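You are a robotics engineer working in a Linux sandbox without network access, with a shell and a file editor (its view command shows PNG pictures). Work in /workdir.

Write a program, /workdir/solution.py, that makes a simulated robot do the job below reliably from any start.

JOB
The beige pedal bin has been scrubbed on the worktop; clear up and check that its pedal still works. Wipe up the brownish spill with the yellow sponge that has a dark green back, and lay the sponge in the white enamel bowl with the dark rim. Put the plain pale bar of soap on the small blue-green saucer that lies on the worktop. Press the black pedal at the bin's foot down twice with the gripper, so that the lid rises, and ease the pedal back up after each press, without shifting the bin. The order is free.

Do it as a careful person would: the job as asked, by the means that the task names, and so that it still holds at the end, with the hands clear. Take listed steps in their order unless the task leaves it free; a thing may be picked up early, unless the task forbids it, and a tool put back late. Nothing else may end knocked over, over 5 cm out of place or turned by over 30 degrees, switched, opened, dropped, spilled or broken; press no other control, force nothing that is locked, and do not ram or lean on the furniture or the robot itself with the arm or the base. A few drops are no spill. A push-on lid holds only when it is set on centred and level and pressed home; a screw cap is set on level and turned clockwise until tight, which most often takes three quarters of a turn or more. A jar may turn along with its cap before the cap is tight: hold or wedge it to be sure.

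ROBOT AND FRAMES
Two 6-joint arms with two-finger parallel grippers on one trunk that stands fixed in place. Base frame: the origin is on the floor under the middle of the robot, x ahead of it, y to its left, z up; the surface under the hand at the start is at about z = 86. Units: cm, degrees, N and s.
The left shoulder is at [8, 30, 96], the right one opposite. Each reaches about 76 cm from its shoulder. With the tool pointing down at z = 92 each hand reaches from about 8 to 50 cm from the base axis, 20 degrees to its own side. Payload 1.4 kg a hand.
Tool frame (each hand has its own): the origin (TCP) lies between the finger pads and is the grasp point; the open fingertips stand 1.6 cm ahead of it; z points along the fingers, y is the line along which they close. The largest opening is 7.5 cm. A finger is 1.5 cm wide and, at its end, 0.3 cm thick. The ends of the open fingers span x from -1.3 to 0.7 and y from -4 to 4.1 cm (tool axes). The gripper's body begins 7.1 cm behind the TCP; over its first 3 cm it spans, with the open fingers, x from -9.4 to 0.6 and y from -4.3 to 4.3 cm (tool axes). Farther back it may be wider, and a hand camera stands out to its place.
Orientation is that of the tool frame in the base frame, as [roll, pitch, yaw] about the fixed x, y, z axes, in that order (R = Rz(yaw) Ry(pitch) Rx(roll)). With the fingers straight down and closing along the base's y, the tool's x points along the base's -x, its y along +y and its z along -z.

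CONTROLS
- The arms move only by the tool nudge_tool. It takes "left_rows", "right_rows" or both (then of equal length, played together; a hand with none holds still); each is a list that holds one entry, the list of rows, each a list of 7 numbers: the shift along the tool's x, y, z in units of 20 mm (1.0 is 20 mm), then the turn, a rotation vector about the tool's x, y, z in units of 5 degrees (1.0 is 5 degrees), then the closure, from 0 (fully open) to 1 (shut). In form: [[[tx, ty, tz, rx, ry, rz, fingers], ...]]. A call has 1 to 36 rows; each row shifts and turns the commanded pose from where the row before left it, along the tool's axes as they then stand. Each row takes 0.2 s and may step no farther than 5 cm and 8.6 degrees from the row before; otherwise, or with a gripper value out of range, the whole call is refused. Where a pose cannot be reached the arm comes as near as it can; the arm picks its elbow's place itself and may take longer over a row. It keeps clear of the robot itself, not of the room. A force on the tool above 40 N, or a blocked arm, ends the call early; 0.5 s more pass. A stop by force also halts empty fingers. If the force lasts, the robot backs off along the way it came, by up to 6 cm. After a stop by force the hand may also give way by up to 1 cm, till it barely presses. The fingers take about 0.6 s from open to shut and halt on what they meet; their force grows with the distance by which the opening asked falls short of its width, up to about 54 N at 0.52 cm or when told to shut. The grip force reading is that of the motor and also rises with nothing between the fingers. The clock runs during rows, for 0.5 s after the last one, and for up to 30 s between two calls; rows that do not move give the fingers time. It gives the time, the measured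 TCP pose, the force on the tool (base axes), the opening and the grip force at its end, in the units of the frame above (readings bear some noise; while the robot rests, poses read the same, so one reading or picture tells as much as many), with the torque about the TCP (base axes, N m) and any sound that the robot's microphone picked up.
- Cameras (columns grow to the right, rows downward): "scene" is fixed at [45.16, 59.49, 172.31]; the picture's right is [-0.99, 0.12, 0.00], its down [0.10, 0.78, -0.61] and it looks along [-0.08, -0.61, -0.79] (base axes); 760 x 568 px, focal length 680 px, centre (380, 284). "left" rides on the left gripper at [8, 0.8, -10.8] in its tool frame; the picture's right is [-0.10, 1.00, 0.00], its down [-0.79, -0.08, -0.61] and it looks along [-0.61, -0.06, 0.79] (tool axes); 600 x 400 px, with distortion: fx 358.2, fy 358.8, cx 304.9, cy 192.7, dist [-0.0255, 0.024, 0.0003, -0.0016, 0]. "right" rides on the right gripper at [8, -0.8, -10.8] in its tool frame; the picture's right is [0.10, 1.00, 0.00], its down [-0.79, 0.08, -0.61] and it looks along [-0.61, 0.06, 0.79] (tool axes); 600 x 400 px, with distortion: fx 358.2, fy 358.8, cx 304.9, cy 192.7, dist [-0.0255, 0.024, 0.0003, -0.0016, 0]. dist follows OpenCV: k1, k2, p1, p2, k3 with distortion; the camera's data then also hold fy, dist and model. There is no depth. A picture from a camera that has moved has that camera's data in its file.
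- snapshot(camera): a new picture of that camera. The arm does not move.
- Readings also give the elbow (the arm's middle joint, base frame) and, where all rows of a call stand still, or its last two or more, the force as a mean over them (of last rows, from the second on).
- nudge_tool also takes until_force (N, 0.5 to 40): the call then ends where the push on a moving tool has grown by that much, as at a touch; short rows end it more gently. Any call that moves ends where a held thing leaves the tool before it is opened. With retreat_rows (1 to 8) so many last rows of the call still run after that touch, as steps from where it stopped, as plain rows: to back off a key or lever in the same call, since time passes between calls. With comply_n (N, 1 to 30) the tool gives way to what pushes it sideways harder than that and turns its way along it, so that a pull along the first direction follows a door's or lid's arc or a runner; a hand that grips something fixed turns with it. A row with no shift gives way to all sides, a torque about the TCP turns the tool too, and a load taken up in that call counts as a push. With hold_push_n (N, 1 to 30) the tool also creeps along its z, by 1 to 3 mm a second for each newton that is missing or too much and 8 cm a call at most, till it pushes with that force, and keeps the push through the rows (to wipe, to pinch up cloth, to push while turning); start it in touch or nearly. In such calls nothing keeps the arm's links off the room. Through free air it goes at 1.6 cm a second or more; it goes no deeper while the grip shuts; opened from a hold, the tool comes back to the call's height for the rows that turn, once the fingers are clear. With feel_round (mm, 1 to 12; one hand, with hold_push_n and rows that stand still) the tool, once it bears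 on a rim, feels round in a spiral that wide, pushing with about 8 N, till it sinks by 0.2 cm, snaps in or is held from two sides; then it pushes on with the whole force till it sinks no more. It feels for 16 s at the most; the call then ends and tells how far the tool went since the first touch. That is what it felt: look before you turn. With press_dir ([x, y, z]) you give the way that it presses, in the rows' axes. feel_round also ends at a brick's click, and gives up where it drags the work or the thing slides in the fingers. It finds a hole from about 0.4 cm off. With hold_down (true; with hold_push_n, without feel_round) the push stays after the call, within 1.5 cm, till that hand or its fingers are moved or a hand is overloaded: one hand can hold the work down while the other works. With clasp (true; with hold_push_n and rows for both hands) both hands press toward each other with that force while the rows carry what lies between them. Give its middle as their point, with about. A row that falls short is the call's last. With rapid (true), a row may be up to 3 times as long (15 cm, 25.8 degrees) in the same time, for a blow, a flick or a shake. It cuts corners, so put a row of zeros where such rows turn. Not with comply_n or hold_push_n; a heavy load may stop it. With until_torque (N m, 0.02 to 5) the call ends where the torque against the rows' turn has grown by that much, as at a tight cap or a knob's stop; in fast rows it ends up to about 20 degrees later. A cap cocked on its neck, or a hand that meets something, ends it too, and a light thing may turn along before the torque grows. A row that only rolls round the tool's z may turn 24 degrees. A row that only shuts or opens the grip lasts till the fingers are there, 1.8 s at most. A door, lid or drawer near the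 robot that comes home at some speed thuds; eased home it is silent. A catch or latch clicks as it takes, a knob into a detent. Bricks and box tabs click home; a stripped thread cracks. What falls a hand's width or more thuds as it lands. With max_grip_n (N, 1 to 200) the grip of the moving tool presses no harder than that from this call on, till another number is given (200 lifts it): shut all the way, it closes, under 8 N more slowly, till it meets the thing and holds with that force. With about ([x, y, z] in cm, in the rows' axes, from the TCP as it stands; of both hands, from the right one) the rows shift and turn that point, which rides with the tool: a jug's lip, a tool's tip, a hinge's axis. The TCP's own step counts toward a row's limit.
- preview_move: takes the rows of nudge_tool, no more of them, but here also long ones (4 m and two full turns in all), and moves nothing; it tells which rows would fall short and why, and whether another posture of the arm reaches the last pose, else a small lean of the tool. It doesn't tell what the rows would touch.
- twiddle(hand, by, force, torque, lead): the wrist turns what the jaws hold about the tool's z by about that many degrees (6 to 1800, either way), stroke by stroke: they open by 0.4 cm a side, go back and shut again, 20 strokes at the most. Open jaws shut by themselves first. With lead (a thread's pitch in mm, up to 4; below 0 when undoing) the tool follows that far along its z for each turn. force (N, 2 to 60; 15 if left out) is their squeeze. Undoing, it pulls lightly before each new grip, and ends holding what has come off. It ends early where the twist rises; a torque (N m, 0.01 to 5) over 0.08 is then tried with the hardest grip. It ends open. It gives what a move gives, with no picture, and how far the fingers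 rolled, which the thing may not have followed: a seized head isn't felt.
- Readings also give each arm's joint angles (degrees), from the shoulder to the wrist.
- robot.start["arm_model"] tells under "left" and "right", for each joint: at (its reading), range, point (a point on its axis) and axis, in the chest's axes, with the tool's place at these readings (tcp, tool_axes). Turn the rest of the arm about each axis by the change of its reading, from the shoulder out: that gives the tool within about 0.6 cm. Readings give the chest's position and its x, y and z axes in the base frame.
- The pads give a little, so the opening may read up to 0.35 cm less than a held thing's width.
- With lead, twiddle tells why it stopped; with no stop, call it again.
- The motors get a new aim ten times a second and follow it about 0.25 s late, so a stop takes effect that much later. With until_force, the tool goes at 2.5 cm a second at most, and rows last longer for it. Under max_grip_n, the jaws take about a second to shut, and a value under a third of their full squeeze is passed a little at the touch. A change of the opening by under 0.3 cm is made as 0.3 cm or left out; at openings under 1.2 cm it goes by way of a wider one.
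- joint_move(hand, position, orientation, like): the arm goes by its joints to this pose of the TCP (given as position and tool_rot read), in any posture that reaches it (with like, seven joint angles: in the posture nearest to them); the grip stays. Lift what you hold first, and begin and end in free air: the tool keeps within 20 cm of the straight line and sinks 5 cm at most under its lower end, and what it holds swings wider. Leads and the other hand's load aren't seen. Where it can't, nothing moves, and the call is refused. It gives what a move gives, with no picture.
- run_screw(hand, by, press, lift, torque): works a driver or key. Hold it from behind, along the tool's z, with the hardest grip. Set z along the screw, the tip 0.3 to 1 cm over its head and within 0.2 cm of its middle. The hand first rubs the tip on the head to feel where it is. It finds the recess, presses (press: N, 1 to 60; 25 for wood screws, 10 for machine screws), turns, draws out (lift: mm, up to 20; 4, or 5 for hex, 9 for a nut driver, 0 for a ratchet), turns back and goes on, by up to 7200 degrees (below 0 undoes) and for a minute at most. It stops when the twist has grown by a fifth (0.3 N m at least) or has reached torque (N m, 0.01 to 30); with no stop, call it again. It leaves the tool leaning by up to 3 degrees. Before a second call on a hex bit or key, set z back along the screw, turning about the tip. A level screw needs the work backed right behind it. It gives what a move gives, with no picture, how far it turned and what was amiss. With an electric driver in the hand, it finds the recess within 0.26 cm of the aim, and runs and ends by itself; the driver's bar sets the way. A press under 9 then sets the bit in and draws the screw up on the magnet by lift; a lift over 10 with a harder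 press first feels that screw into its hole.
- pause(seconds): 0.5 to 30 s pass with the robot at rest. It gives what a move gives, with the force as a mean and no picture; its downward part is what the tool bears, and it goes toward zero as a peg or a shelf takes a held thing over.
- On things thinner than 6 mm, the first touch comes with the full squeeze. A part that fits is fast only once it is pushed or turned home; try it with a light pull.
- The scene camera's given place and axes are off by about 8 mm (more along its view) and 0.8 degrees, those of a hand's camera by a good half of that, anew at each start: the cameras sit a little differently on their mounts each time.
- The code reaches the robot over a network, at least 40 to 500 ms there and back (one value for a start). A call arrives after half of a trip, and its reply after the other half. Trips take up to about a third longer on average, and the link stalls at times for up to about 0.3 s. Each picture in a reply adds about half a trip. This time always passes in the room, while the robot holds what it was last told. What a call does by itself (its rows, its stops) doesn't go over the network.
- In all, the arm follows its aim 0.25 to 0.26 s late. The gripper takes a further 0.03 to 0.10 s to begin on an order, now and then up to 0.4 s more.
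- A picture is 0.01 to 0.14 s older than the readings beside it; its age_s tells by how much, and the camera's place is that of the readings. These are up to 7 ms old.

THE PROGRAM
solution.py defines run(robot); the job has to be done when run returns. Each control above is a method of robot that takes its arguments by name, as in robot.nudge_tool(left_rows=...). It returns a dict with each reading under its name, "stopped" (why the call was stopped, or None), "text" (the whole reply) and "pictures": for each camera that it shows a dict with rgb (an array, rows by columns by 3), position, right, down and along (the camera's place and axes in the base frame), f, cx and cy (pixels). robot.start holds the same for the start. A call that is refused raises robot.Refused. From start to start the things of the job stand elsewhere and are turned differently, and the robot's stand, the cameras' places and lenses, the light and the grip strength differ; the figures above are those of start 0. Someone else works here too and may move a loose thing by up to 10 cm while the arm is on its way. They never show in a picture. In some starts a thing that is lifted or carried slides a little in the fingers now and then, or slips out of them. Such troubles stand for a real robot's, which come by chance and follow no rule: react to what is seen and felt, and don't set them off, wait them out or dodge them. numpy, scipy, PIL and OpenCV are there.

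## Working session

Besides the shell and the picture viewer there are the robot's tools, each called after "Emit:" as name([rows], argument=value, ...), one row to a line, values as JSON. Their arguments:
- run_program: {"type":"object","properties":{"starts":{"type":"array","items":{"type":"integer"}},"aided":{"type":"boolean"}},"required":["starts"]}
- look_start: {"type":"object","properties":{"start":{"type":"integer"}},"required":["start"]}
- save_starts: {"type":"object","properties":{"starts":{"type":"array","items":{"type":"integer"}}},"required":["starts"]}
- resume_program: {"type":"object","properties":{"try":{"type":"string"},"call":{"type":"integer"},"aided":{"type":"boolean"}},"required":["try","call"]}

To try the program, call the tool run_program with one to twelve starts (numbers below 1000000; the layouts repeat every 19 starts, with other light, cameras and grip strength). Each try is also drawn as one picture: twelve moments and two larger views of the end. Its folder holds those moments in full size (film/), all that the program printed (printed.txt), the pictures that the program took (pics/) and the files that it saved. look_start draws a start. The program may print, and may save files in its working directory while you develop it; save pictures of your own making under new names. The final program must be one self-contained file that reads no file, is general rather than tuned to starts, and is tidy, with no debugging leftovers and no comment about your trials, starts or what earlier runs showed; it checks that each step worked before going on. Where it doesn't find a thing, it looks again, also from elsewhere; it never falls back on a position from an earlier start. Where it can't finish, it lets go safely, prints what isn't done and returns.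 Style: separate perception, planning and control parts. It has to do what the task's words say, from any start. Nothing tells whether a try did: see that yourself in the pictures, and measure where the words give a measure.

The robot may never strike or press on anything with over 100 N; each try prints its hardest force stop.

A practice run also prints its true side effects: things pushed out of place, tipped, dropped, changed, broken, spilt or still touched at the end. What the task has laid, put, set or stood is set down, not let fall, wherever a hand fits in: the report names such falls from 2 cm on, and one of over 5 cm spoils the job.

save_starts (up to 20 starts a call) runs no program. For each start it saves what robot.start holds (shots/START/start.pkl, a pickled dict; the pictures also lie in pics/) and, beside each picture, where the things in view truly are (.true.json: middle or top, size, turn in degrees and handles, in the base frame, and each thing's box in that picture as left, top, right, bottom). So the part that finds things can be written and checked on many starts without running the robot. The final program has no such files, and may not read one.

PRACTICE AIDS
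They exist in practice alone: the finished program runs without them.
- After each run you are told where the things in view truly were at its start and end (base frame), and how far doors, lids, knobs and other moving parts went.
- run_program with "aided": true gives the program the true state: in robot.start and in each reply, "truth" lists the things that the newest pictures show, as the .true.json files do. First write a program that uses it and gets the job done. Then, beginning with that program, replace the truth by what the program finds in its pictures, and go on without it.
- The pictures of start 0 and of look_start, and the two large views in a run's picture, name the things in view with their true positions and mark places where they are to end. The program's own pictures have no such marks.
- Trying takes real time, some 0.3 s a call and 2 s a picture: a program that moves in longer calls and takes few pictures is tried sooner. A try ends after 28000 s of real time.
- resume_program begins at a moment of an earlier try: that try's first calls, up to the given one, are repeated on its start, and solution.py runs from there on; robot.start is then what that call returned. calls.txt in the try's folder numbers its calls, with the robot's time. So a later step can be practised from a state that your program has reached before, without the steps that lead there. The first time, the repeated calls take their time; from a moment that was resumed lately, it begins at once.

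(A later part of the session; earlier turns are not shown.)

```bash
cd /workdir && cat src/c_planning.py
```

```text
# =============================================================================
# Planning
# =============================================================================

JOINT_LOW = np.array([-140, -80, 22, -86, -86, -115])
JOINT_HIGH = np.array([165, 112, 170, 86, 86, 115])
NEUTRAL = from_rpy(0, 160, 0)           # the tool's turn, relative to the arm's swing, that routes are reckoned from
WALLS = {name: np.vstack([chain(a, b, 9) for a, b in zip(section, section[1:])]) for name, section in {
    "bowl": ((0, 0.7), (4.3, 0.8), (5.5, 1.0), (6.5, 1.9), (7.4, 3.2), (8.3, 5.4)),
    "saucer": ((0, 0.8), (5.0, 0.9), (6.3, 1.05))}.items()}     # radius and height along a section
CLUTTER_HEIGHT = 6.0
MOUNT_RADIUS, MOUNT_HEIGHT = 7.5, 18.0  # the foot of an arm, which its own hand keeps clear of
INNER_RADIUS = 26.0                     # nearer to that foot a hand is not drawn in
GRIP_HEIGHT = {"soap": 2.4, "sponge": 2.4}      # of the TCP over a thing's foot
LOOK_RISE, AIM_RISE, PRESS_RISE = 7.0, 3.2, 3.0
SLIDE_ROOM = 2.0                        # kept free under a load, which may slide down in the fingers
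PEDAL_TRAVEL = 2.7
LOW_STEP, HIGH_STEP = 1.0, 5.1          # from the prop up to the working fingertip, at the ends of a rock
WIPE_RUN_OUT = 3.5


def joint_slack(posture):
    """Degrees by which the joint nearest to its limit stays inside."""
    return float(np.minimum(posture.joints - JOINT_LOW, JOINT_HIGH - posture.joints).min())


def box_distance(points, pose, size):
    beyond = np.abs(pose.inverse.carry(points) - [0, 0, size[2] / 2]) - np.array(size) / 2
    return np.linalg.norm(np.maximum(beyond, 0), axis=1) + np.minimum(beyond.max(axis=1), 0)


def drum_distance(points, centre, radius, height):
    beyond = np.c_[np.hypot(*(points - centre)[:, :2].T) - radius, points[:, 2] - TOP - height]
    return np.linalg.norm(np.maximum(beyond, 0), axis=1) + np.minimum(beyond.max(axis=1), 0)


def distance_to(thing, pose, points):
    if thing in WALLS:
        section = np.c_[np.hypot(*(points - pose.p)[:, :2].T), points[:, 2] - TOP]
        return np.linalg.norm(section[:, None] - WALLS[thing], axis=2).min(axis=1) - 0.15
    if thing == "bin":
        lid_tab = box_distance(points, pose @ Pose.flat([2, 0], 0, BIN_HEIGHT - 7), (6, 11, 10))
        return np.minimum(lid_tab, drum_distance(points, pose.carry([PEDAL_TO_BIN, 0, 0]), BIN_RADIUS + 0.3, BIN_HEIGHT + 25))
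    return box_distance(points, pose, MODELS[thing].size)


def load_balls(thing, in_tool):
    """Balls along the lower edges of a held thing, in the tool frame."""
    length, width, _ = MODELS[thing].size
    points = grid(length - 1, width - 1, 0.5, 6)
    return carry_balls(in_tool, np.c_[points, np.full(len(points), 0.5)])


def backed(pose, rise):
    """A tool pose raised, and drawn back the more the fingers are tilted."""
    return pose.shifted(rise * (UP - 0.7 * pose.R[:, 2] * [1, 1, 0]))


class Space:
    """Where one hand, with what it holds, may go."""

    def __init__(self, world, hand, gap=7.5, load=None, ignored=()):
        self.belief, self.clutter, self.hand = world.belief, world.clutter_distance, hand
        self.balls = np.vstack([hand_balls(hand, gap)] + ([] if load is None else [load]))
        self.own = len(hand_balls(hand, gap))
        things = {**self.belief.things, "bin": self.belief.pose("pedal")}
        self.things = {thing: pose for thing, pose in things.items() if pose and thing not in ignored}

    def slack(self, pose):
        return joint_slack(Posture(self.hand, self.belief.reading_for(self.hand, pose)))

    def clearance(self, pose, grounded=False):
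        """The least distance to anything; a grounded load may touch the worktop."""
        balls = np.vstack([carry_balls(pose, self.balls), Posture(self.hand, pose).balls])
        points, distances = balls[:, :3], balls[:, 2] - TOP
        if grounded:
            distances[self.own:len(self.balls)] = np.inf
        distances[:self.own] = np.minimum(distances[:self.own], drum_distance(points[:self.own], arm_base(self.hand), MOUNT_RADIUS, MOUNT_HEIGHT))
        for thing, place in self.things.items():
            distances = np.minimum(distances, distance_to(thing, place, points))
        distances = np.minimum(distances, np.hypot(self.clutter[cells_of(points)], np.maximum(points[:, 2] - TOP - CLUTTER_HEIGHT, 0)))
        return float((distances - balls[:, 3]).min())

    def allows(self, poses, margin=0.4, slack=5.0):
        return (all(self.slack(pose) >= slack for pose in poses)
                and all(self.clearance(pose, grounded=True) >= margin for pose in poses))

    def coordinates(self, pose):
        """Radius, swing, height and turn of a pose about the arm's own axis."""
        out = pose.p - arm_base(self.hand)
        swing = azimuth(out)
        return np.r_[np.hypot(*out[:2]), swing, pose.p[2], turn_vector(turn([0, 0, -swing]) @ pose.R @ NEUTRAL.T)]

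    def pose_at(self, coordinates):
        radius, swing, height = coordinates[:3]
        point = arm_base(self.hand) * [1, 1, 0] + radius * heading(swing) + height * UP
        return Pose(point, turn([0, 0, swing]) @ turn(coordinates[3:]) @ NEUTRAL)

    def raised(self, coordinates, rise, inward):
        """A via point above and behind a pose, drawn in till the arm reaches it."""
        via = coordinates + [0, 0, rise, 0, 0, 0]
        via[0] = max(via[0] - inward, min(via[0], INNER_RADIUS))
        while self.slack(self.pose_at(via)) < 3 and via[0] > INNER_RADIUS:
            via[0] -= 1.0
        return via

    def over(self, pose, rise):
        """A pose above another one that the arm reaches."""
        coordinates = self.coordinates(pose)
        return self.pose_at(self.raised(coordinates, rise, coordinates[0] - self.coordinates(backed(pose, rise))[0]))

    def unfolded(self, pose):
        """A pose taken out and up from the arm's foot, if it is cramped there."""
        lacking = max(INNER_RADIUS - self.coordinates(pose)[0], 0)
        return self.pose_at(self.coordinates(pose) + [lacking, 0, 0.55 * lacking, 0, 0, 0])

    def sweep(self, corners):
        """Poses about 2 cm apart along a line of coordinates."""
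        line = [corners[0]]
        for a, b in zip(corners, corners[1:]):
            length = np.linalg.norm((b - a) * [1, np.radians(max(a[0], b[0])), 1, 0.3, 0.3, 0.3])
            line.extend(chain(a, b, int(length / 2) + 2)[1:])
        return [self.pose_at(coordinates) for coordinates in line]

    def routes(self, first, last):
        """Lines of coordinates from one pose to another, the lowest and shortest first."""
        yield [first, last]
        for rise, inward in ((0, 6), (2, 0), (4, 0), (0, 12), (3, 6), (6, 2), (4, 12), (0, 20), (9, 6), (6, 20), (12, 14)):
            height = max(first[2], last[2]) + rise
            near, far = (self.raised(end, height - end[2], inward) for end in (first, last))
            yield from ([first, far, last], [first, near, last], [first, near, far, last])
        for radius, height in ((30, 97), (26, 103)):
            yield [first, *(np.r_[radius, end[1], height, 0, 0, 0] for end in (first, last)), last]

    def route(self, start, goal):
        """Poses that lead from start to goal clear of everything, or None."""
        ends = [(pose.p, self.clearance(pose) - 0.2) for pose in (start, goal)]
        least_slack = min(0.0, self.slack(start) - 1, self.slack(goal) - 1)

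        def safe(pose, wanted):
            needed = min(wanted, *(room + 0.1 * np.linalg.norm(pose.p - point) for point, room in ends))
            return self.clearance(pose) >= needed and self.slack(pose) >= least_slack

        for wanted in (1.5 + SLIDE_ROOM, 2.0, 1.0) if len(self.balls) > self.own else (2.0, 1.0):
            for corners in self.routes(self.coordinates(start), self.coordinates(goal)):
                poses = self.sweep(corners)
                if all(safe(pose, wanted) for pose in poses[2::3] + poses[1::3] + poses[::3]):
                    return poses
        return None


@dataclass(frozen=True)
class Hold:
    """A way to hold a block across its width."""
    thing: str
    hand: str
    tilt: float
    offset: float       # from the middle toward the near end

    @property
    def in_thing(self):
        return Pose.tool([-self.offset, 0, GRIP_HEIGHT[self.thing]], 0, self.tilt)

    @property
    def cost(self):
        return 0.02 * self.tilt + 0.3 * max(self.tilt - 48, 0) + 0.3 * self.offset ** 2


@dataclass(frozen=True)
class Grasp:
    """A hold from one end of a thing, perhaps leaning across it to gain reach."""
    hold: Hold
    bearing: float
    lean: float = 0.0

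    def tool_at(self, pose):
        frame = Pose.flat(pose.p, self.bearing + wrap(pose.yaw - self.bearing, 180), pose.p[2])
        tool = frame @ self.hold.in_thing
        return tool.twisted(np.r_[0.05 * abs(self.lean) * UP, self.lean * frame.R[:, 0]])


@dataclass(frozen=True)
class Press:
    """A way to work the pedal with one open finger; the other one can be propped on the worktop."""
    hand: str
    bearing: float      # from the prop toward the working finger, in the pedal's frame
    lean: float         # about the line through both
    side: int           # which finger works

    @property
    def tips(self):
        """The lowest corners of the working finger and of the prop, in the tool frame."""
        corner = -1.1 if self.lean * self.side > 0 else 0.5
        return np.array([[corner, 3.75 * self.side, 1.6], [corner, -4.05 * self.side, 1.6]])

    def tool_at(self, pedal, height=PEDAL_TOP, step=LOW_STEP):
        """With the working fingertip that high over the worktop, and the prop a step lower."""
        slope = np.degrees(np.arcsin(step / np.linalg.norm(self.tips[0] - self.tips[1])))
        axes = from_rpy(self.lean, -slope, self.bearing) @ from_rpy(180, 0, 90 * self.side)
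        spot = np.array([-0.4, -1.8 * heading(self.bearing)[1], height])
        return Pose.flat(pedal.p, pedal.yaw) @ Pose(spot - axes @ self.tips[0], axes)


def rest_height(thing, target, short):
    """How high the foot of a level thing rests that lies short of a dish's middle."""
    length, width, _ = MODELS[thing].size
    return float(np.interp(np.hypot(length / 2 + short, width / 2) - 0.3, *WALLS[target].T)) + 0.1


def approach(thing, in_tool, resting, rim=0.0):
    """The tool poses, over a rim of that height and down, by which a held thing is lowered to rest."""
    down = resting @ in_tool.inverse
    lowest = carry_balls(down, load_balls(thing, in_tool))[:, 2].min() - 0.5
    return backed(down, max(TOP + rim + 1.6 - lowest, AIM_RISE)), down


class Planner:
    """Chooses holds, places and strokes that the arms can reach without touching anything."""

    def __init__(self, world):
        self.world, self.belief = world, world.belief
        self.shunned = set()            # holds from which the camera didn't make the thing out

    def space(self, hand, **options):
        return Space(self.world, hand, **options)

    def holds(self, thing, offsets):
        holds = [Hold(thing, hand, tilt, offset) for hand, tilt, offset in product(SIDE, (10, 20, 28, 35, 40, 45, 49, 52), offsets)]
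        return sorted(holds, key=lambda hold: hold.cost)

    def can_take(self, grasp, pose):
        tool = grasp.tool_at(pose)
        return self.space(grasp.hold.hand, ignored=[grasp.hold.thing]).allows([tool, backed(tool, AIM_RISE)])

    def grasp(self, hold, pose, leans=(0,)):
        """A way to take a thing that lies at a pose, or None."""
        straight = azimuth(pose.p - arm_base(hold.hand))
        bearing = straight + wrap(pose.yaw - straight, 180)
        options = (Grasp(hold, bearing + flip, lean) for lean, flip in product(leans, (0, 180)))
        return next((grasp for grasp in options if self.can_take(grasp, pose)), None)

    def placing(self, hold, target, ease=0.0):
        """(cost, pose of the held thing) for laying it on the saucer or in the bowl, or None; ease narrows the margins."""
        thing, centre = hold.thing, self.belief.pose(target).p
        straight = azimuth(centre - arm_base(hold.hand))
        bare = self.space(hold.hand, gap=MODELS[thing].size[1] + 0.8, ignored=[thing])
        laden = self.space(hold.hand, load=load_balls(thing, hold.in_thing.inverse), ignored=[thing, target])
        options = []
        for short, nose_up, aside in product((0, 0.7, 1.4, 2.0), (-6, 0, 4, 8), (0, -15, 15, -30, 30)):
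            rest = rest_height(thing, target, short) + MODELS[thing].size[0] / 2 * abs(np.radians(nose_up))
            pose = Pose.of([*(centre - short * heading(straight + aside))[:2], TOP + rest, 0, -nose_up, straight + aside])
            slack = joint_slack(Posture(hold.hand, pose @ hold.in_thing))
            if slack > -1 - 8 * ease:
                options.append((0.7 * short ** 2 + 0.02 * nose_up ** 2 + 0.01 * abs(aside) + 0.15 * max(20 - slack, 0), pose))
        for cost, pose in sorted(options, key=lambda option: option[0]):
            above, tool = approach(thing, hold.in_thing.inverse, pose, MODELS[target].size[2])
            if (bare.clearance(tool) >= 0.3 - ease and bare.allows([above], 1.0 - ease, 1.0 - 8 * ease)
                    and laden.clearance(above) > 1.0 - ease):
                return cost, pose
        return None

    def strokes(self, hold, spill, ease=0.0):
        """(cost, poses of the sponge) that draw its face over all of a spill and back, or None; ease narrows the margins."""
        space = self.space(hold.hand, gap=6.0, load=load_balls("sponge", hold.in_thing.inverse), ignored=["sponge"])
        straight = azimuth(spill.mean(axis=0) - arm_base(hold.hand))
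        for run_out, aside in product((WIPE_RUN_OUT, WIPE_RUN_OUT - 1.5), (0, -15, 15, -30, 30, -50, 50)):
            frame = Pose.flat(spill.mean(axis=0), straight + aside)
            local = frame.inverse.carry(spill)
            low, high = local.min(axis=0), local.max(axis=0)
            spread = max((high[0] - low[0]) / 2 - 3.0, 0.7)
            near, far = (low[0] + high[0]) / 2 - spread, (low[0] + high[0]) / 2 + spread
            right, left = low[1] - run_out, high[1] + run_out
            poses = [frame @ Pose.flat(corner, 0, 0) for corner in ((near, right), (near, left), (far, left), (far, right))]
            tools = [pose @ hold.in_thing for pose in poses]
            between = [a.twisted(a.twist_to(b) / 2) for a, b in zip(tools, tools[1:] + tools[:1])]
            lifted = [tool.shifted(0.4 * UP) for tool in tools + between]
            if space.allows(lifted + [backed(tools[0], AIM_RISE)], margin=0.8 - ease, slack=8.0 - 8 * ease):
                return 0.01 * abs(aside) + WIPE_RUN_OUT - run_out + 0.08 * max(25 - min(map(space.slack, tools)), 0), poses
        return None

    def transfer(self, thing, use, offsets):
        """(grasp, None) if a grasp serves the use, else (grasp, pose to move the thing to first); or None."""
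        plans = ((hold, use(hold)) for hold in self.holds(thing, offsets))
        useful = sorted(((hold.cost + plan[0] + 2 * (hold in self.shunned), hold) for hold, plan in plans if plan), key=lambda pair: pair[0])
        if not useful:
            return None
        pose = self.belief.pose(thing)
        cost, direct = next(((cost, grasp) for cost, hold in useful for grasp in [self.grasp(hold, pose)] if grasp), (np.inf, None))
        if cost < useful[0][0] + 2.5:
            return direct, None
        return self.regrip(pose, [hold for _, hold in useful[:4]]) or (direct and (direct, None))

    def regrip(self, pose, wanted):
        """A grasp, and a pose to set the thing down at so that one of the wanted holds can take it."""
        thing = wanted[0].thing
        for leans in ((0,), (5, -5), (10, -10), (16, -16)):
            grasps = list(filter(None, (self.grasp(hold, pose, leans) for hold in self.holds(thing, (0, 1.5, 2.5)))))[:10]
            for second, spot in product(wanted if grasps else (), self.world.free_spots(thing, pose.p)[:40]):
                for aside in (0, -25, 25):
                    lying = Pose.flat(spot, azimuth(spot - arm_base(second.hand)) + aside)
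                    if self.grasp(second, lying):
                        for grasp in grasps:
                            down = self.grasp(grasp.hold, lying)
                            if down:
                                return grasp, down.tool_at(lying) @ grasp.hold.in_thing.inverse
        return None

    def pedal_press(self):
        """The press that bends the soft joints least and keeps clear of the bin, or None."""
        pedal, options = self.belief.pose("pedal"), []
        for way in product(SIDE, range(-75, 76, 15), (-30, -24, -18, -12, 12, 18, 24, 30), (1, -1)):
            press = Press(*way)
            ends = ((press.tool_at(pedal), 16, press.tips[0]), (press.tool_at(pedal, HIGH_STEP, HIGH_STEP), 12, press.tips.mean(axis=0)))
            if all(joint_slack(Posture(press.hand, tool)) > 10 for tool, _, _ in ends):
                bends = [tool.twist_to(Posture(press.hand, tool).pressing(-force * UP, point)) for tool, force, point in ends]
                options.append((max(np.linalg.norm(bend * [2, 2, 2, 1, 1, 1]) for bend in bends), press))
        for margin, (_, press) in product((1.6, 1.0), sorted(options, key=lambda option: option[0])):
            heights = ((PEDAL_TOP + PRESS_RISE, LOW_STEP), (PEDAL_TOP, LOW_STEP), (LOW_STEP + 2, LOW_STEP), (HIGH_STEP + 2, HIGH_STEP))
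            if self.space(press.hand, ignored=["pedal"]).allows([press.tool_at(pedal, *pair) for pair in heights], margin, 6.0):
                return press
        return None


def park_pose(hand):
    """Out of the way, beside the robot."""
    swing = 70 * SIDE[hand]
    return Pose.tool(arm_base(hand) + 25 * heading(swing) + 6 * UP, swing, 25)


def survey_pose(hand, swing, distance=0.0):
    """High and near the robot, with the camera looking out over the worktop, or at a place that far away."""
    return Pose.tool(arm_base(hand) + np.clip(distance - 22, 27, 38) * heading(swing) + 11 * UP, swing, np.interp(distance, [45, 60], [18, 26]))
```

```bash
cd /workdir && cat src/d_control.py src/z_dev.py
```

```text
# =============================================================================
# Control
# =============================================================================

FAST, CARRYING, GENTLE, EASING, CREEPING = 15.0, 9.0, 4.0, 0.4, 0.12       # cm a second
ROW_TIME, MOST_ROWS = 0.2, 36
GRIP_FORCE = {"soap": 35, "sponge": 6}
HELD_GAP = {"soap": (4.7, 6.2), "sponge": (1.0, 6.9)}


class Trouble(Exception):
    """A step didn't go as planned."""


class Arm:
    """One arm: its readings, the pose that it was last told to take, and what it holds."""

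    def __init__(self, robot, hand):
        self.robot, self.hand = robot, hand
        self.closure = 0.0
        self.load, self.in_tool, self.taken_from = None, None, None
        self.astray = False             # whether the last move ended far from its aim
        self.read(robot.start)
        self.aim = self.reading

    def read(self, reply):
        self.reading = Pose.of([*reply[self.hand + "_position"], *reply[self.hand + "_tool_rot"]])
        self.gap = reply[self.hand + "_finger_gap"]
        self.force = np.array(reply[self.hand + "_ft_force"])

    @property
    def lag(self):
        """How far the tool stays above its aim; it grows as the tool bears on something."""
        return self.reading.p[2] - self.aim.p[2]

    def send(self, poses, leeway=3.5, **options):
        """Plays one row for each pose; the tool may end that far from the last one."""
        for first in range(0, len(poses), MOST_ROWS):
            line = [self.aim, *poses[first:first + MOST_ROWS]]
            steps = [a.inverse @ b for a, b in zip(line, line[1:])]
            rows = [[*(step.p / 2).tolist(), *(turn_vector(step.R) / 5).tolist(), self.closure] for step in steps]
            try:
                reply = self.robot.nudge_tool(**{self.hand + "_rows": [rows]}, **options)
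            except self.robot.Refused as refusal:
                raise Trouble(f"a move was refused: {refusal}") from refusal
            self.read(reply)
            cut_short = reply["stopped"] or "out of reach" in reply["text"]
            self.aim = self.reading if cut_short else line[-1]
            if self.load and ("left the tool" in reply["text"] or self.gap < HELD_GAP[self.load][0]):
                thing, self.load = self.load, None
                raise Trouble(f"the {thing} slipped out of the fingers")
            if reply["stopped"]:
                raise Trouble(f"the {self.hand} arm was stopped: {reply['stopped']}")
            if cut_short:
                break
        was_astray, self.astray = self.astray, np.linalg.norm(self.reading.twist_to(poses[-1]) * [1, 1, 1, 0.3, 0.3, 0.3]) > leeway
        if self.astray:
            if was_astray:              # the robot has given up the old aim
                self.aim = self.reading
            raise Trouble(f"the {self.hand} arm didn't get where it was sent")

    def follow(self, poses, speed, **options):
        """Leads the aim through poses, starting and ending softly."""
        line = [self.aim, *poses]
        twists = [a.twist_to(b) for a, b in zip(line, line[1:])]
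        run = np.cumsum([0] + [max(np.linalg.norm(twist[:3]) / (speed * ROW_TIME), np.linalg.norm(twist[3:]) / 5.5, 1e-6) for twist in twists])
        time = np.linspace(0, 1, int(np.ceil(run[-1])) + 1)[1:]
        marks = np.interp(run[-1] * time ** 2 * (3 - 2 * time), run, np.arange(len(run)))
        legs = np.minimum(marks.astype(int), len(twists) - 1)
        self.send([line[leg].twisted(twists[leg] * (mark - leg)) for mark, leg in zip(marks, legs)], **options)

    def step_to(self, goal, **options):
        """Moves the aim by what the reading lacks, which makes up for sag and friction."""
        self.follow([self.aim.twisted(self.reading.twist_to(goal))], GENTLE, **options)

    def grip(self, closure, force=200):
        self.closure = closure
        self.send([self.aim] * 3, max_grip_n=force)

    def sink(self, depth, step=0.5, firmness=0.55, clear=-np.inf):
        """Goes on down till something bears the tool; tells whether anything did.

        Sticking joints feel like a light touch, so only a firm one counts on the part of the way that should be clear.
        """
        free, start = self.lag, self.reading.p[2]
        for _ in range(int(np.ceil(depth / step))):
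            self.follow([self.aim.shifted(-step * UP)], GENTLE)
            if self.lag > free + (firmness if start - self.reading.p[2] > clear else 1.6):
                return True
        return False


class Treadle:
    """Works a pedal that a fingertip has just touched.

    The pedal pushes back the harder the higher it gets, more than a soft arm can
    hold, so it is let up by rocking the hand on the other finger, which stands
    on the worktop.
    """

    MOST_FORCE, ROCKING_FORCE = 21.0, 12.0

    def __init__(self, arm, tips, reading_at):
        self.arm, self.tips, self.reading_at = arm, tips, reading_at
        self.sag = reading_at(PEDAL_TOP, LOW_STEP).twist_to(arm.aim)
        self.top = arm.reading.carry(tips[0])

    @property
    def sunk(self):
        return self.top[2] - self.arm.reading.carry(self.tips[0])[2]

    def aim_at(self, height, step, force, propped=0.0):
        """The aim for a force of which a share goes through the prop."""
        posture = Posture(self.arm.hand, self.reading_at(height, step).twisted(self.sag))
        return posture.pressing(-force * UP, [1 - propped, propped] @ self.tips)

    def bear(self, *stance):
        self.arm.follow([self.aim_at(*stance)], GENTLE, leeway=np.inf)

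    def press(self):
        """Pushes harder till the pedal gives, then deeper till it meets its stop; tells whether it got there."""
        force, depth = 6.5, 0.0
        while force < self.MOST_FORCE and depth < PEDAL_TRAVEL + 1 and apart(self.arm.reading.carry(self.tips[0]), self.top) < 1.5:
            before = self.sunk
            if before > depth + 0.4 or before > PEDAL_TRAVEL - 0.2:
                depth += 0.5
            else:
                force += 1.5
            self.bear(PEDAL_TOP - depth, LOW_STEP, force)
            if self.sunk > PEDAL_TRAVEL - 0.2 and self.sunk - before < 0.2:
                return True
        return False

    def ease_up(self):
        """Sets the prop down and rocks the working finger up, at a creep where the lid comes home."""
        self.bear(LOW_STEP, LOW_STEP, self.ROCKING_FORCE, 0.6)
        slow = PEDAL_TOP - 1.0
        steps = np.r_[np.arange(LOW_STEP, slow, EASING * ROW_TIME), np.arange(slow, HIGH_STEP, CREEPING * ROW_TIME)]
        shares = np.interp(steps, [LOW_STEP, PEDAL_TOP], [0.6, 0.35])
        self.arm.send([self.aim_at(step, step, self.ROCKING_FORCE, share) for step, share in zip(steps, shares)], leeway=np.inf)
        self.bear(HIGH_STEP, HIGH_STEP, 0.0)


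# ---- development only
import pickle, functools, traceback, time as _time
_NAMES={'pedal':'pedal','bowl':'corn basin','saucer':'saucer','sponge':'sponge','soap':'olive soap bar'}
_LOG=[]; _REC=[]; _JOB=[None]; _T=[0.0]; _N=[0]
def _log(*a): _LOG.append('%5.1f '%_T[0]+' '.join(map(str,a)))
def _r(x,n=1): return np.round(np.asarray(x,float),n).tolist()
class _Robot:
    def __init__(s,r): s._r=r; s.start=r.start; s.Refused=r.Refused; _REC.append(('start',{},r.start))
    def __getattr__(s,name):
        def call(**k):
            rep=getattr(s._r,name)(**k); _N[0]+=1; _T[0]=rep.get('time',_T[0]); _REC.append((name,k,rep))
            if name=='nudge_tool':
                h='left' if 'left_rows' in k else 'right'; a=_JOB[0].arms[h]; p=Pose.of([*rep[h+'_position'],*rep[h+'_tool_rot']])
                extra=[l for l in rep['text'].split('\n') if l and not l.startswith(('left','right','chest','time'))]
                q=a.aim
                for row in k[h+'_rows'][0]: q=q@Pose(np.array(row[:3])*2,turn(np.array(row[3:6])*5))
                _log(f'  #{_N[0]} {h[0]} n{len(k[h+"_rows"][0])}',_r(p.p,2),'lag',_r(q.twist_to(p)[:3],2),_r(q.twist_to(p)[3:]),'f',rep[h+'_ft_force'],'gap',rep[h+'_finger_gap'],rep[h+'_gripper_force'],extra or '')
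            return rep
        return call
def _truth_errors(job):
    T={t['name']:t for t in _REC[-1][2].get('truth',[])}; o=''
    for n,k in _NAMES.items():
        if k in T and job.belief.pose(n): o+=f' {n}{_r((job.belief.pose(n).p-T[k]["centre"])[:2])}'
    return o
def _short(x):
    if isinstance(x,Pose): return f'{_r(x.p)}b{azimuth(x.R[:,1])-90:.0f}t{np.degrees(np.arccos(np.clip(-x.R[2,2],-1,1))):.0f}'
    if isinstance(x,Arm): return x.hand
    if isinstance(x,(Grasp,Hold,str,int,float,bool,set)) or x is None: return str(x)
    if isinstance(x,(tuple,list)): return '('+' '.join(_short(y) for y in x[:6])+')'
    return '.'
def _wrap(cls,name):
    f=getattr(cls,name)
    @functools.wraps(f)
    def g(s,*a,**k):
        if name=='look':
            r=f(s,*a,**k); _log(f'#{_N[0]} look',a[0],sorted(r[1]),' '.join(f'{n}{_r(s.belief.pose(n).values[[0,1,2,5]])}' for n in sorted(r[1])),'| err' if 'truth' in _REC[-1][2] else '',_truth_errors(s)); return r
        _log(name,*map(_short,a))
        try: r=f(s,*a,**k)
        except Trouble as t:
            if not getattr(t,'logged',0): _log('TROUBLE',t); t.logged=1
            raise
        if r is not None: _log(name,'->',_short(r))
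        return r
    setattr(cls,name,g)
for _n,_f in list(vars(Job).items()):
    if callable(_f) and _n not in ('__init__','tool','space','use','park','run','follow','attempt','soap_on_saucer','glances'): _wrap(Job,_n)
for _n in ('leftovers','sponge_in_bowl','sponge_hangs_on','lid_darkness','find_spills','locate_load','vacant'):
    def _w(f,n):
        def g(s,*a):
            r=f(s,*a)
            if n=='find_spills': _log(n,[(_r(q.mean(0)[:2]),len(q)*CELL**2) for q in s.spills])
            elif n=='locate_load': _log(n,'slide',_r(np.linalg.norm(r.p-a[2].p)))
            elif n=='vacant': r and _log('VACANT',a[1])
            else: _log(n,'=>',r)
            return r
        return g
    setattr(World,_n,_w(getattr(World,_n),_n))
def run(robot):
    job=_JOB[0]=Job(_Robot(robot)); t0=_time.process_time()
    try: (globals().get('experiment') or Job.run)(job)
    except Exception: print(traceback.format_exc()[-900:]); _log(traceback.format_exc())
    open('log.txt','w').write('\n'.join(_LOG)+'\n'); pickle.dump(_REC,open('rec.pkl','wb'))
    print('cpu %.0f'%(_time.process_time()-t0),'heard',[r['heard'] for _,_,r in _REC if r.get('heard')],[l[:100] for l in _LOG if 'TROUBLE' in l][:6])
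```

```bash
cd /workdir && cat src/e_job.py
```

```text
# =============================================================================
# The job
# =============================================================================

SURVEY_SWINGS = (-45, -15, 20)          # toward the arm's own side
ATTEMPTS = 6
MOST_SLIDE = 1.4                        # a thing that has slid farther in the fingers is gripped anew


class Job:
    def __init__(self, robot):
        self.robot = robot
        self.arms = {hand: Arm(robot, hand) for hand in SIDE}
        self.world = World()
        self.belief = self.world.belief
        self.planner = Planner(self.world)
        self.sought = set(MODELS)       # things that pictures are searched for
        self.presses = 0

    # ---- Looking

    def look(self, camera):
        """Takes a picture; returns its view and the things that it shows."""
        picture = self.robot.snapshot(camera=camera)["pictures"][camera]
        view = self.world.open_view(camera, picture, self.arms)
        for arm in self.arms.values():
            if arm.load and arm.hand == camera:
                arm.in_tool = self.world.locate_load(view, arm.load, arm.in_tool)
        held = [arm.load for arm in self.arms.values()]
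        return view, self.world.recognise(view, [thing for thing in MODELS if thing in self.sought and thing not in held])

    def look_toward(self, point, hand):
        """Takes a picture of a place from high up."""
        arm = self.use(hand)
        self.travel(arm, survey_pose(hand, azimuth(point - arm_base(hand)), apart(point, arm_base(hand))))
        return self.look(hand)

    def glances(self, point, hand):
        """Pictures of a place from one side after another, each taken only when it is asked for."""
        yield self.look_toward(point, hand)
        yield self.look("scene")
        yield self.look_toward(point, other_hand(hand))

    def survey(self, shift=0):
        """Looks over the whole worktop with all three cameras; returns the top views."""
        for arm in self.arms.values():
            self.park(arm)
        views = [self.look("scene")[0]]
        for hand, swing in product(SIDE, SURVEY_SWINGS):
            self.travel(self.use(hand), survey_pose(hand, (swing + shift) * SIDE[hand]))
            views.append(self.look(hand)[0])
        tops = [self.world.top_view(view) for view in views]
        self.world.map_worktop(tops)
        return tops

    def find(self, *things):
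        """Makes sure that things are known, by looking again if need be."""
        for look in (lambda: self.look("scene"), self.survey, lambda: self.survey(-12)):
            if self.world.lost & set(things):
                look()
        missing = self.world.lost & set(things)
        if missing:
            raise Trouble(f"found no {' and no '.join(sorted(missing))}")

    # ---- Moving

    def tool(self, arm):
        return self.belief.true_pose(arm.hand, arm.reading)

    def space(self, arm):
        load = load_balls(arm.load, arm.in_tool) if arm.load else None
        return self.planner.space(arm.hand, gap=arm.gap, load=load, ignored=[arm.load])

    def follow(self, arm, poses, speed, **options):
        arm.follow([self.belief.reading_for(arm.hand, pose) for pose in poses], speed, **options)

    def travel(self, arm, goal):
        route = self.space(arm).route(self.tool(arm), goal)
        if route is None:
            raise Trouble(f"the {arm.hand} hand has no free way")
        self.follow(arm, route[1:], CARRYING if arm.load else FAST)

    def step_to(self, arm, goal, **options):
        arm.step_to(self.belief.reading_for(arm.hand, goal), **options)

    def rise(self, arm, height, speed=GENTLE):
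        """Goes up and back the way a hand comes down."""
        tool, space = self.tool(arm), self.space(arm)
        self.follow(arm, [space.over(tool, part * height) for part in (0.5, 1.0)], speed)

    def park(self, arm):
        if np.linalg.norm(self.tool(arm).p - park_pose(arm.hand).p) > 4:
            self.travel(arm, park_pose(arm.hand))

    def use(self, hand):
        """The arm of that name, with the other one out of its way."""
        self.park(self.arms[other_hand(hand)])
        return self.arms[hand]

    # ---- Handling

    def line_up(self, arm, grasp):
        """Brings the open fingers just over a thing; returns False if it has moved too far for this grasp."""
        thing = grasp.hold.thing
        self.travel(arm, self.space(arm).over(grasp.tool_at(self.belief.pose(thing)), LOOK_RISE))
        sighted = False
        for looks in range(5):
            before = self.belief.pose(thing)
            sighted |= thing in self.look(arm.hand)[1]
            if looks and not sighted:
                self.planner.shunned.add(grasp.hold)
                self.world.lost.add(thing)
            if thing in self.world.lost:
                raise Trouble(f"the {thing} isn't where it was")
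            pose = self.belief.pose(thing)
            if apart(before.p, pose.p) > 2.5 or abs(wrap(before.yaw - pose.yaw, 180)) > 15:
                self.rise(arm, 2.0)
                return False
            goal = backed(grasp.tool_at(pose), AIM_RISE)
            miss = self.tool(arm).twist_to(goal)
            if np.linalg.norm(miss[:3]) < 1.2 and abs(miss[:3] @ goal.R[:, 1]) < 0.35 and abs(miss[5]) < 3:
                break
            if miss[2] < -2:
                self.step_to(arm, backed(goal, 1.2))
            self.step_to(arm, goal)
        return True

    def pick(self, arm, grasp):
        """Takes up the thing over which the fingers are lined up."""
        thing = grasp.hold.thing
        pose = self.belief.pose(thing)
        goal = grasp.tool_at(pose)
        self.step_to(arm, backed(goal, 1.5))
        self.step_to(arm, goal)
        if self.tool(arm).p[2] > goal.p[2] + 0.7:
            raise Trouble(f"the fingers didn't get down beside the {thing}")
        arm.grip(1.0, GRIP_FORCE[thing])
        if not HELD_GAP[thing][0] < arm.gap < HELD_GAP[thing][1]:
            raise Trouble(f"the fingers shut to {arm.gap} cm and don't hold the {thing}")
        upright = Grasp(grasp.hold, grasp.bearing).tool_at(pose)
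        miss = upright.inverse.carry(self.tool(arm).p) * [1, 0, 1]
        gripped = grasp.hold.in_thing.inverse.shifted(-miss)
        arm.load, arm.in_tool, arm.taken_from = thing, gripped, upright @ gripped
        self.world.handled.add(thing)
        self.world.lost.add(thing)
        self.rise(arm, AIM_RISE + SLIDE_ROOM)
        self.look(arm.hand)
        if np.linalg.norm(arm.in_tool.p - gripped.p) > MOST_SLIDE:
            raise Trouble(f"the {thing} slid in the fingers")

    def bring(self, arm, resting, rim=0.0):
        """Carries the load to above the pose at which it is to rest, and looks how it is held now."""
        above, _ = approach(arm.load, arm.in_tool, resting, rim)
        self.travel(arm, self.space(arm).over(above, SLIDE_ROOM))
        self.look(arm.hand)

    def lower(self, arm, resting, rim=0.0):
        """Comes down with the load till it rests."""
        above, down = approach(arm.load, arm.in_tool, resting, rim)
        self.follow(arm, [above], GENTLE)
        self.step_to(arm, down.twisted(down.twist_to(above) * 1.2 / (above.p[2] - down.p[2])))
        if not arm.sink(4.5, clear=self.tool(arm).p[2] - down.p[2] - 0.4) and self.tool(arm).p[2] > down.p[2]:
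            raise Trouble(f"the {arm.load} didn't come to rest")

    def let_go(self, arm):
        """Opens the fingers and backs off; what they held is expected right there."""
        thing, down = arm.load, self.tool(arm)
        if thing:
            pose = down @ arm.in_tool
            self.belief.reset(thing, [1.2, 1.2, 0.4, 4.0, 4.0, 10.0], Pose.flat(pose.p, pose.yaw, max(pose.p[2], TOP)).values)
            self.world.lost.discard(thing)
        arm.load = None
        arm.grip(0.0)
        self.rise(arm, LOOK_RISE)
        for _ in range(3):
            view, _ = self.look(arm.hand)
            if thing != "sponge" or not self.world.sponge_hangs_on(view, arm.in_tool):
                break
            self.follow(arm, [down], GENTLE)
            arm.sink(1.5)
            self.rise(arm, LOOK_RISE, FAST)

    def set_down(self, arm, resting):
        self.bring(arm, resting)
        self.lower(arm, resting)
        self.let_go(arm)

    def take_for(self, thing, use, offsets):
        """Takes a thing in a hold that serves a use, setting it down on the way if need be."""
        for _ in range(ATTEMPTS):
            plan = self.planner.transfer(thing, use, offsets)
            if not plan:
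                raise Trouble(f"no hand can take the {thing} for this")
            grasp, stopover = plan
            arm = self.use(grasp.hold.hand)
            if self.line_up(arm, grasp):
                self.pick(arm, grasp)
                if stopover is None:
                    return arm, grasp.hold
                self.set_down(arm, stopover)
        raise Trouble(f"got no good hold of the {thing}")

    def lay(self, thing, target, offsets):
        """Lays a thing on the saucer or in the bowl; returns the hand that did it."""
        arm, hold = self.take_for(thing, lambda hold: self.planner.placing(hold, target), offsets)
        rim = MODELS[target].size[2]
        self.look("scene")
        for _ in range(3):
            before = self.belief.pose(target)
            plan = self.planner.placing(hold, target) or self.planner.placing(hold, target, ease=0.5)
            if not plan:
                raise Trouble(f"the {target} is out of reach")
            self.bring(arm, plan[1], rim)
            self.look("scene")
            if target in self.world.lost:
                raise Trouble(f"the {target} isn't where it was")
            shift = (self.belief.pose(target).p - before.p) * [1, 1, 0]
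            if np.linalg.norm(shift) < 1.0:
                break
        self.lower(arm, plan[1].shifted(shift), rim)
        self.let_go(arm)
        return arm.hand

    def recover(self):
        """Puts back what is still held and brings the hands up, after a step went wrong."""
        for arm in self.arms.values():
            with suppress(Trouble):
                if arm.load:
                    self.set_down(arm, arm.taken_from)
            with suppress(Trouble):
                if arm.load:
                    arm.sink(14.0, clear=self.tool(arm).carry(arm.in_tool.p)[2] - TOP - 0.4)
            with suppress(Trouble):
                if arm.closure or self.tool(arm).p[2] < TOP + LOOK_RISE:
                    self.let_go(arm)

    # ---- The steps

    def soap_on_saucer(self):
        soap, saucer = self.belief.pose("soap"), self.belief.pose("saucer")
        return apart(soap.p, saucer.p) < 2.8 and soap.R[2, 2] > 0.97

    def put_soap_on_saucer(self):
        self.find("soap", "saucer")
        if not self.soap_on_saucer():
            hand, unseen = self.lay("soap", "saucer", (0, 1.2, 2.2, 2.8)), {"soap", "saucer"}
            for _, seen in self.glances(self.belief.pose("saucer").p, hand):
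                unseen -= seen
                if not unseen:
                    break
            else:
                self.world.lost |= unseen
                raise Trouble("the soap isn't seen on the saucer")
        if not self.soap_on_saucer():
            raise Trouble("the soap lies off the saucer's middle")
        self.sought.remove("soap")

    def wipe(self, spill):
        """Draws the sponge over a spill and leaves it beside the place; returns the hand that did it."""
        arm, hold = self.take_for("sponge", lambda hold: self.planner.strokes(hold, spill), (0, 1.0))
        plan = self.planner.strokes(hold, spill) or self.planner.strokes(hold, spill, ease=0.5)
        if not plan:
            raise Trouble("the spill is out of reach")
        self.bring(arm, plan[1][0])
        self.lower(arm, plan[1][0])
        first, *others = (pose @ arm.in_tool.inverse for pose in plan[1])
        depth = self.belief.reading_for(arm.hand, first).p[2] - arm.aim.p[2] + 0.1
        for corner in (*others, first):
            self.follow(arm, [corner.shifted(-depth * UP)], GENTLE, leeway=8.0)
        self.step_to(arm, self.tool(arm).shifted(0.3 * UP), leeway=8.0)
        self.let_go(arm)
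        return arm.hand

    def is_wiped(self, spill, hand):
        for view, _ in self.glances(spill.mean(axis=0), hand):
            stained, shown = self.world.leftovers(view, spill)
            if stained or shown > 0.7:
                break
        return not stained

    def wipe_spill(self):
        if not self.world.spills:
            self.world.find_spills(self.survey(-12))
        if not self.world.spills:
            raise Trouble("found no spill")
        for spill in list(self.world.spills):
            self.find("sponge")
            if not self.is_wiped(spill, self.wipe(spill)):
                raise Trouble("some of the spill is left")
            self.world.spills.pop(0)

    def sponge_in_bowl(self, hand):
        glances = self.glances(self.belief.pose("bowl").p, hand)
        return any("bowl" in seen and self.world.sponge_in_bowl(view) for view, seen in glances)

    def put_sponge_in_bowl(self):
        self.find("bowl")
        bowl = self.belief.pose("bowl").p
        maybe_there = "sponge" in self.world.lost or apart(self.belief.pose("sponge").p, bowl) < BOWL_RADIUS
        if not (maybe_there and self.sponge_in_bowl(nearer_hand(bowl))):
            self.find("sponge")
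            if not self.sponge_in_bowl(self.lay("sponge", "bowl", (0, 1.2, 2.2, 3.2))):
                self.world.lost.add("sponge")
                raise Trouble("the sponge isn't seen in the bowl")
        self.sought.remove("sponge")

    def press_once(self, arm, press):
        """Presses the pedal to its stop, watches the lid rise and eases the pedal up."""
        pedal = self.belief.pose("pedal")
        for height in (2.4, 1.4, 0.6):
            self.step_to(arm, press.tool_at(pedal, PEDAL_TOP + height))
        if not arm.sink(2.1, step=0.3, firmness=0.3):
            raise Trouble("the finger missed the pedal")
        shut = self.world.lid_darkness(self.look("scene")[0])
        treadle = Treadle(arm, press.tips, lambda height, step: self.belief.reading_for(arm.hand, press.tool_at(pedal, height, step)))
        down = treadle.press()
        raised = self.world.lid_darkness(self.look("scene")[0])
        treadle.ease_up()
        self.follow(arm, [press.tool_at(pedal, HIGH_STEP + 2, HIGH_STEP), press.tool_at(pedal, PEDAL_TOP + PRESS_RISE)], GENTLE)
        if not down:
            raise Trouble("the pedal didn't go all the way down")
        if None not in (shut, raised) and raised < shut + 0.15:
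            print("The pedal went down to its stop, but the lid wasn't seen to rise.")
        self.presses += 1

    def press_pedal(self):
        self.find("pedal")
        press = self.planner.pedal_press()
        if press is None:
            raise Trouble("no hand reaches the pedal")
        arm = self.use(press.hand)
        self.travel(arm, press.tool_at(self.belief.pose("pedal"), PEDAL_TOP + PRESS_RISE))
        while self.presses < 2:
            self.look(arm.hand)
            self.press_once(arm, press)
        self.park(arm)

    def attempt(self, step):
        """Repeats a step till it works; returns what last went wrong if it never does."""
        for _ in range(ATTEMPTS):
            try:
                step()
                return None
            except Trouble as trouble:
                failure = trouble
                self.recover()
        return failure

    def get_ready(self):
        for arm in self.arms.values():
            if self.tool(arm).p[2] < TOP + LOOK_RISE:
                self.follow(arm, [self.space(arm).unfolded(self.tool(arm))], CARRYING)
                self.rise(arm, TOP + 11.5 - self.tool(arm).p[2], CARRYING)
        self.world.find_spills(self.survey())

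    def stand_clear(self):
        for arm in self.arms.values():
            self.park(arm)

    def run(self):
        steps = (("the look over the worktop", self.get_ready), ("putting the soap on the saucer", self.put_soap_on_saucer),
                 ("wiping up the spill", self.wipe_spill), ("laying the sponge in the bowl", self.put_sponge_in_bowl),
                 ("pressing the pedal twice", self.press_pedal), ("taking the hands away", self.stand_clear))
        for name, step in steps:
            failure = self.attempt(step)
            if failure:
                print(f"Not done: {name} ({failure}).")


def run(robot):
    Job(robot).run()
```

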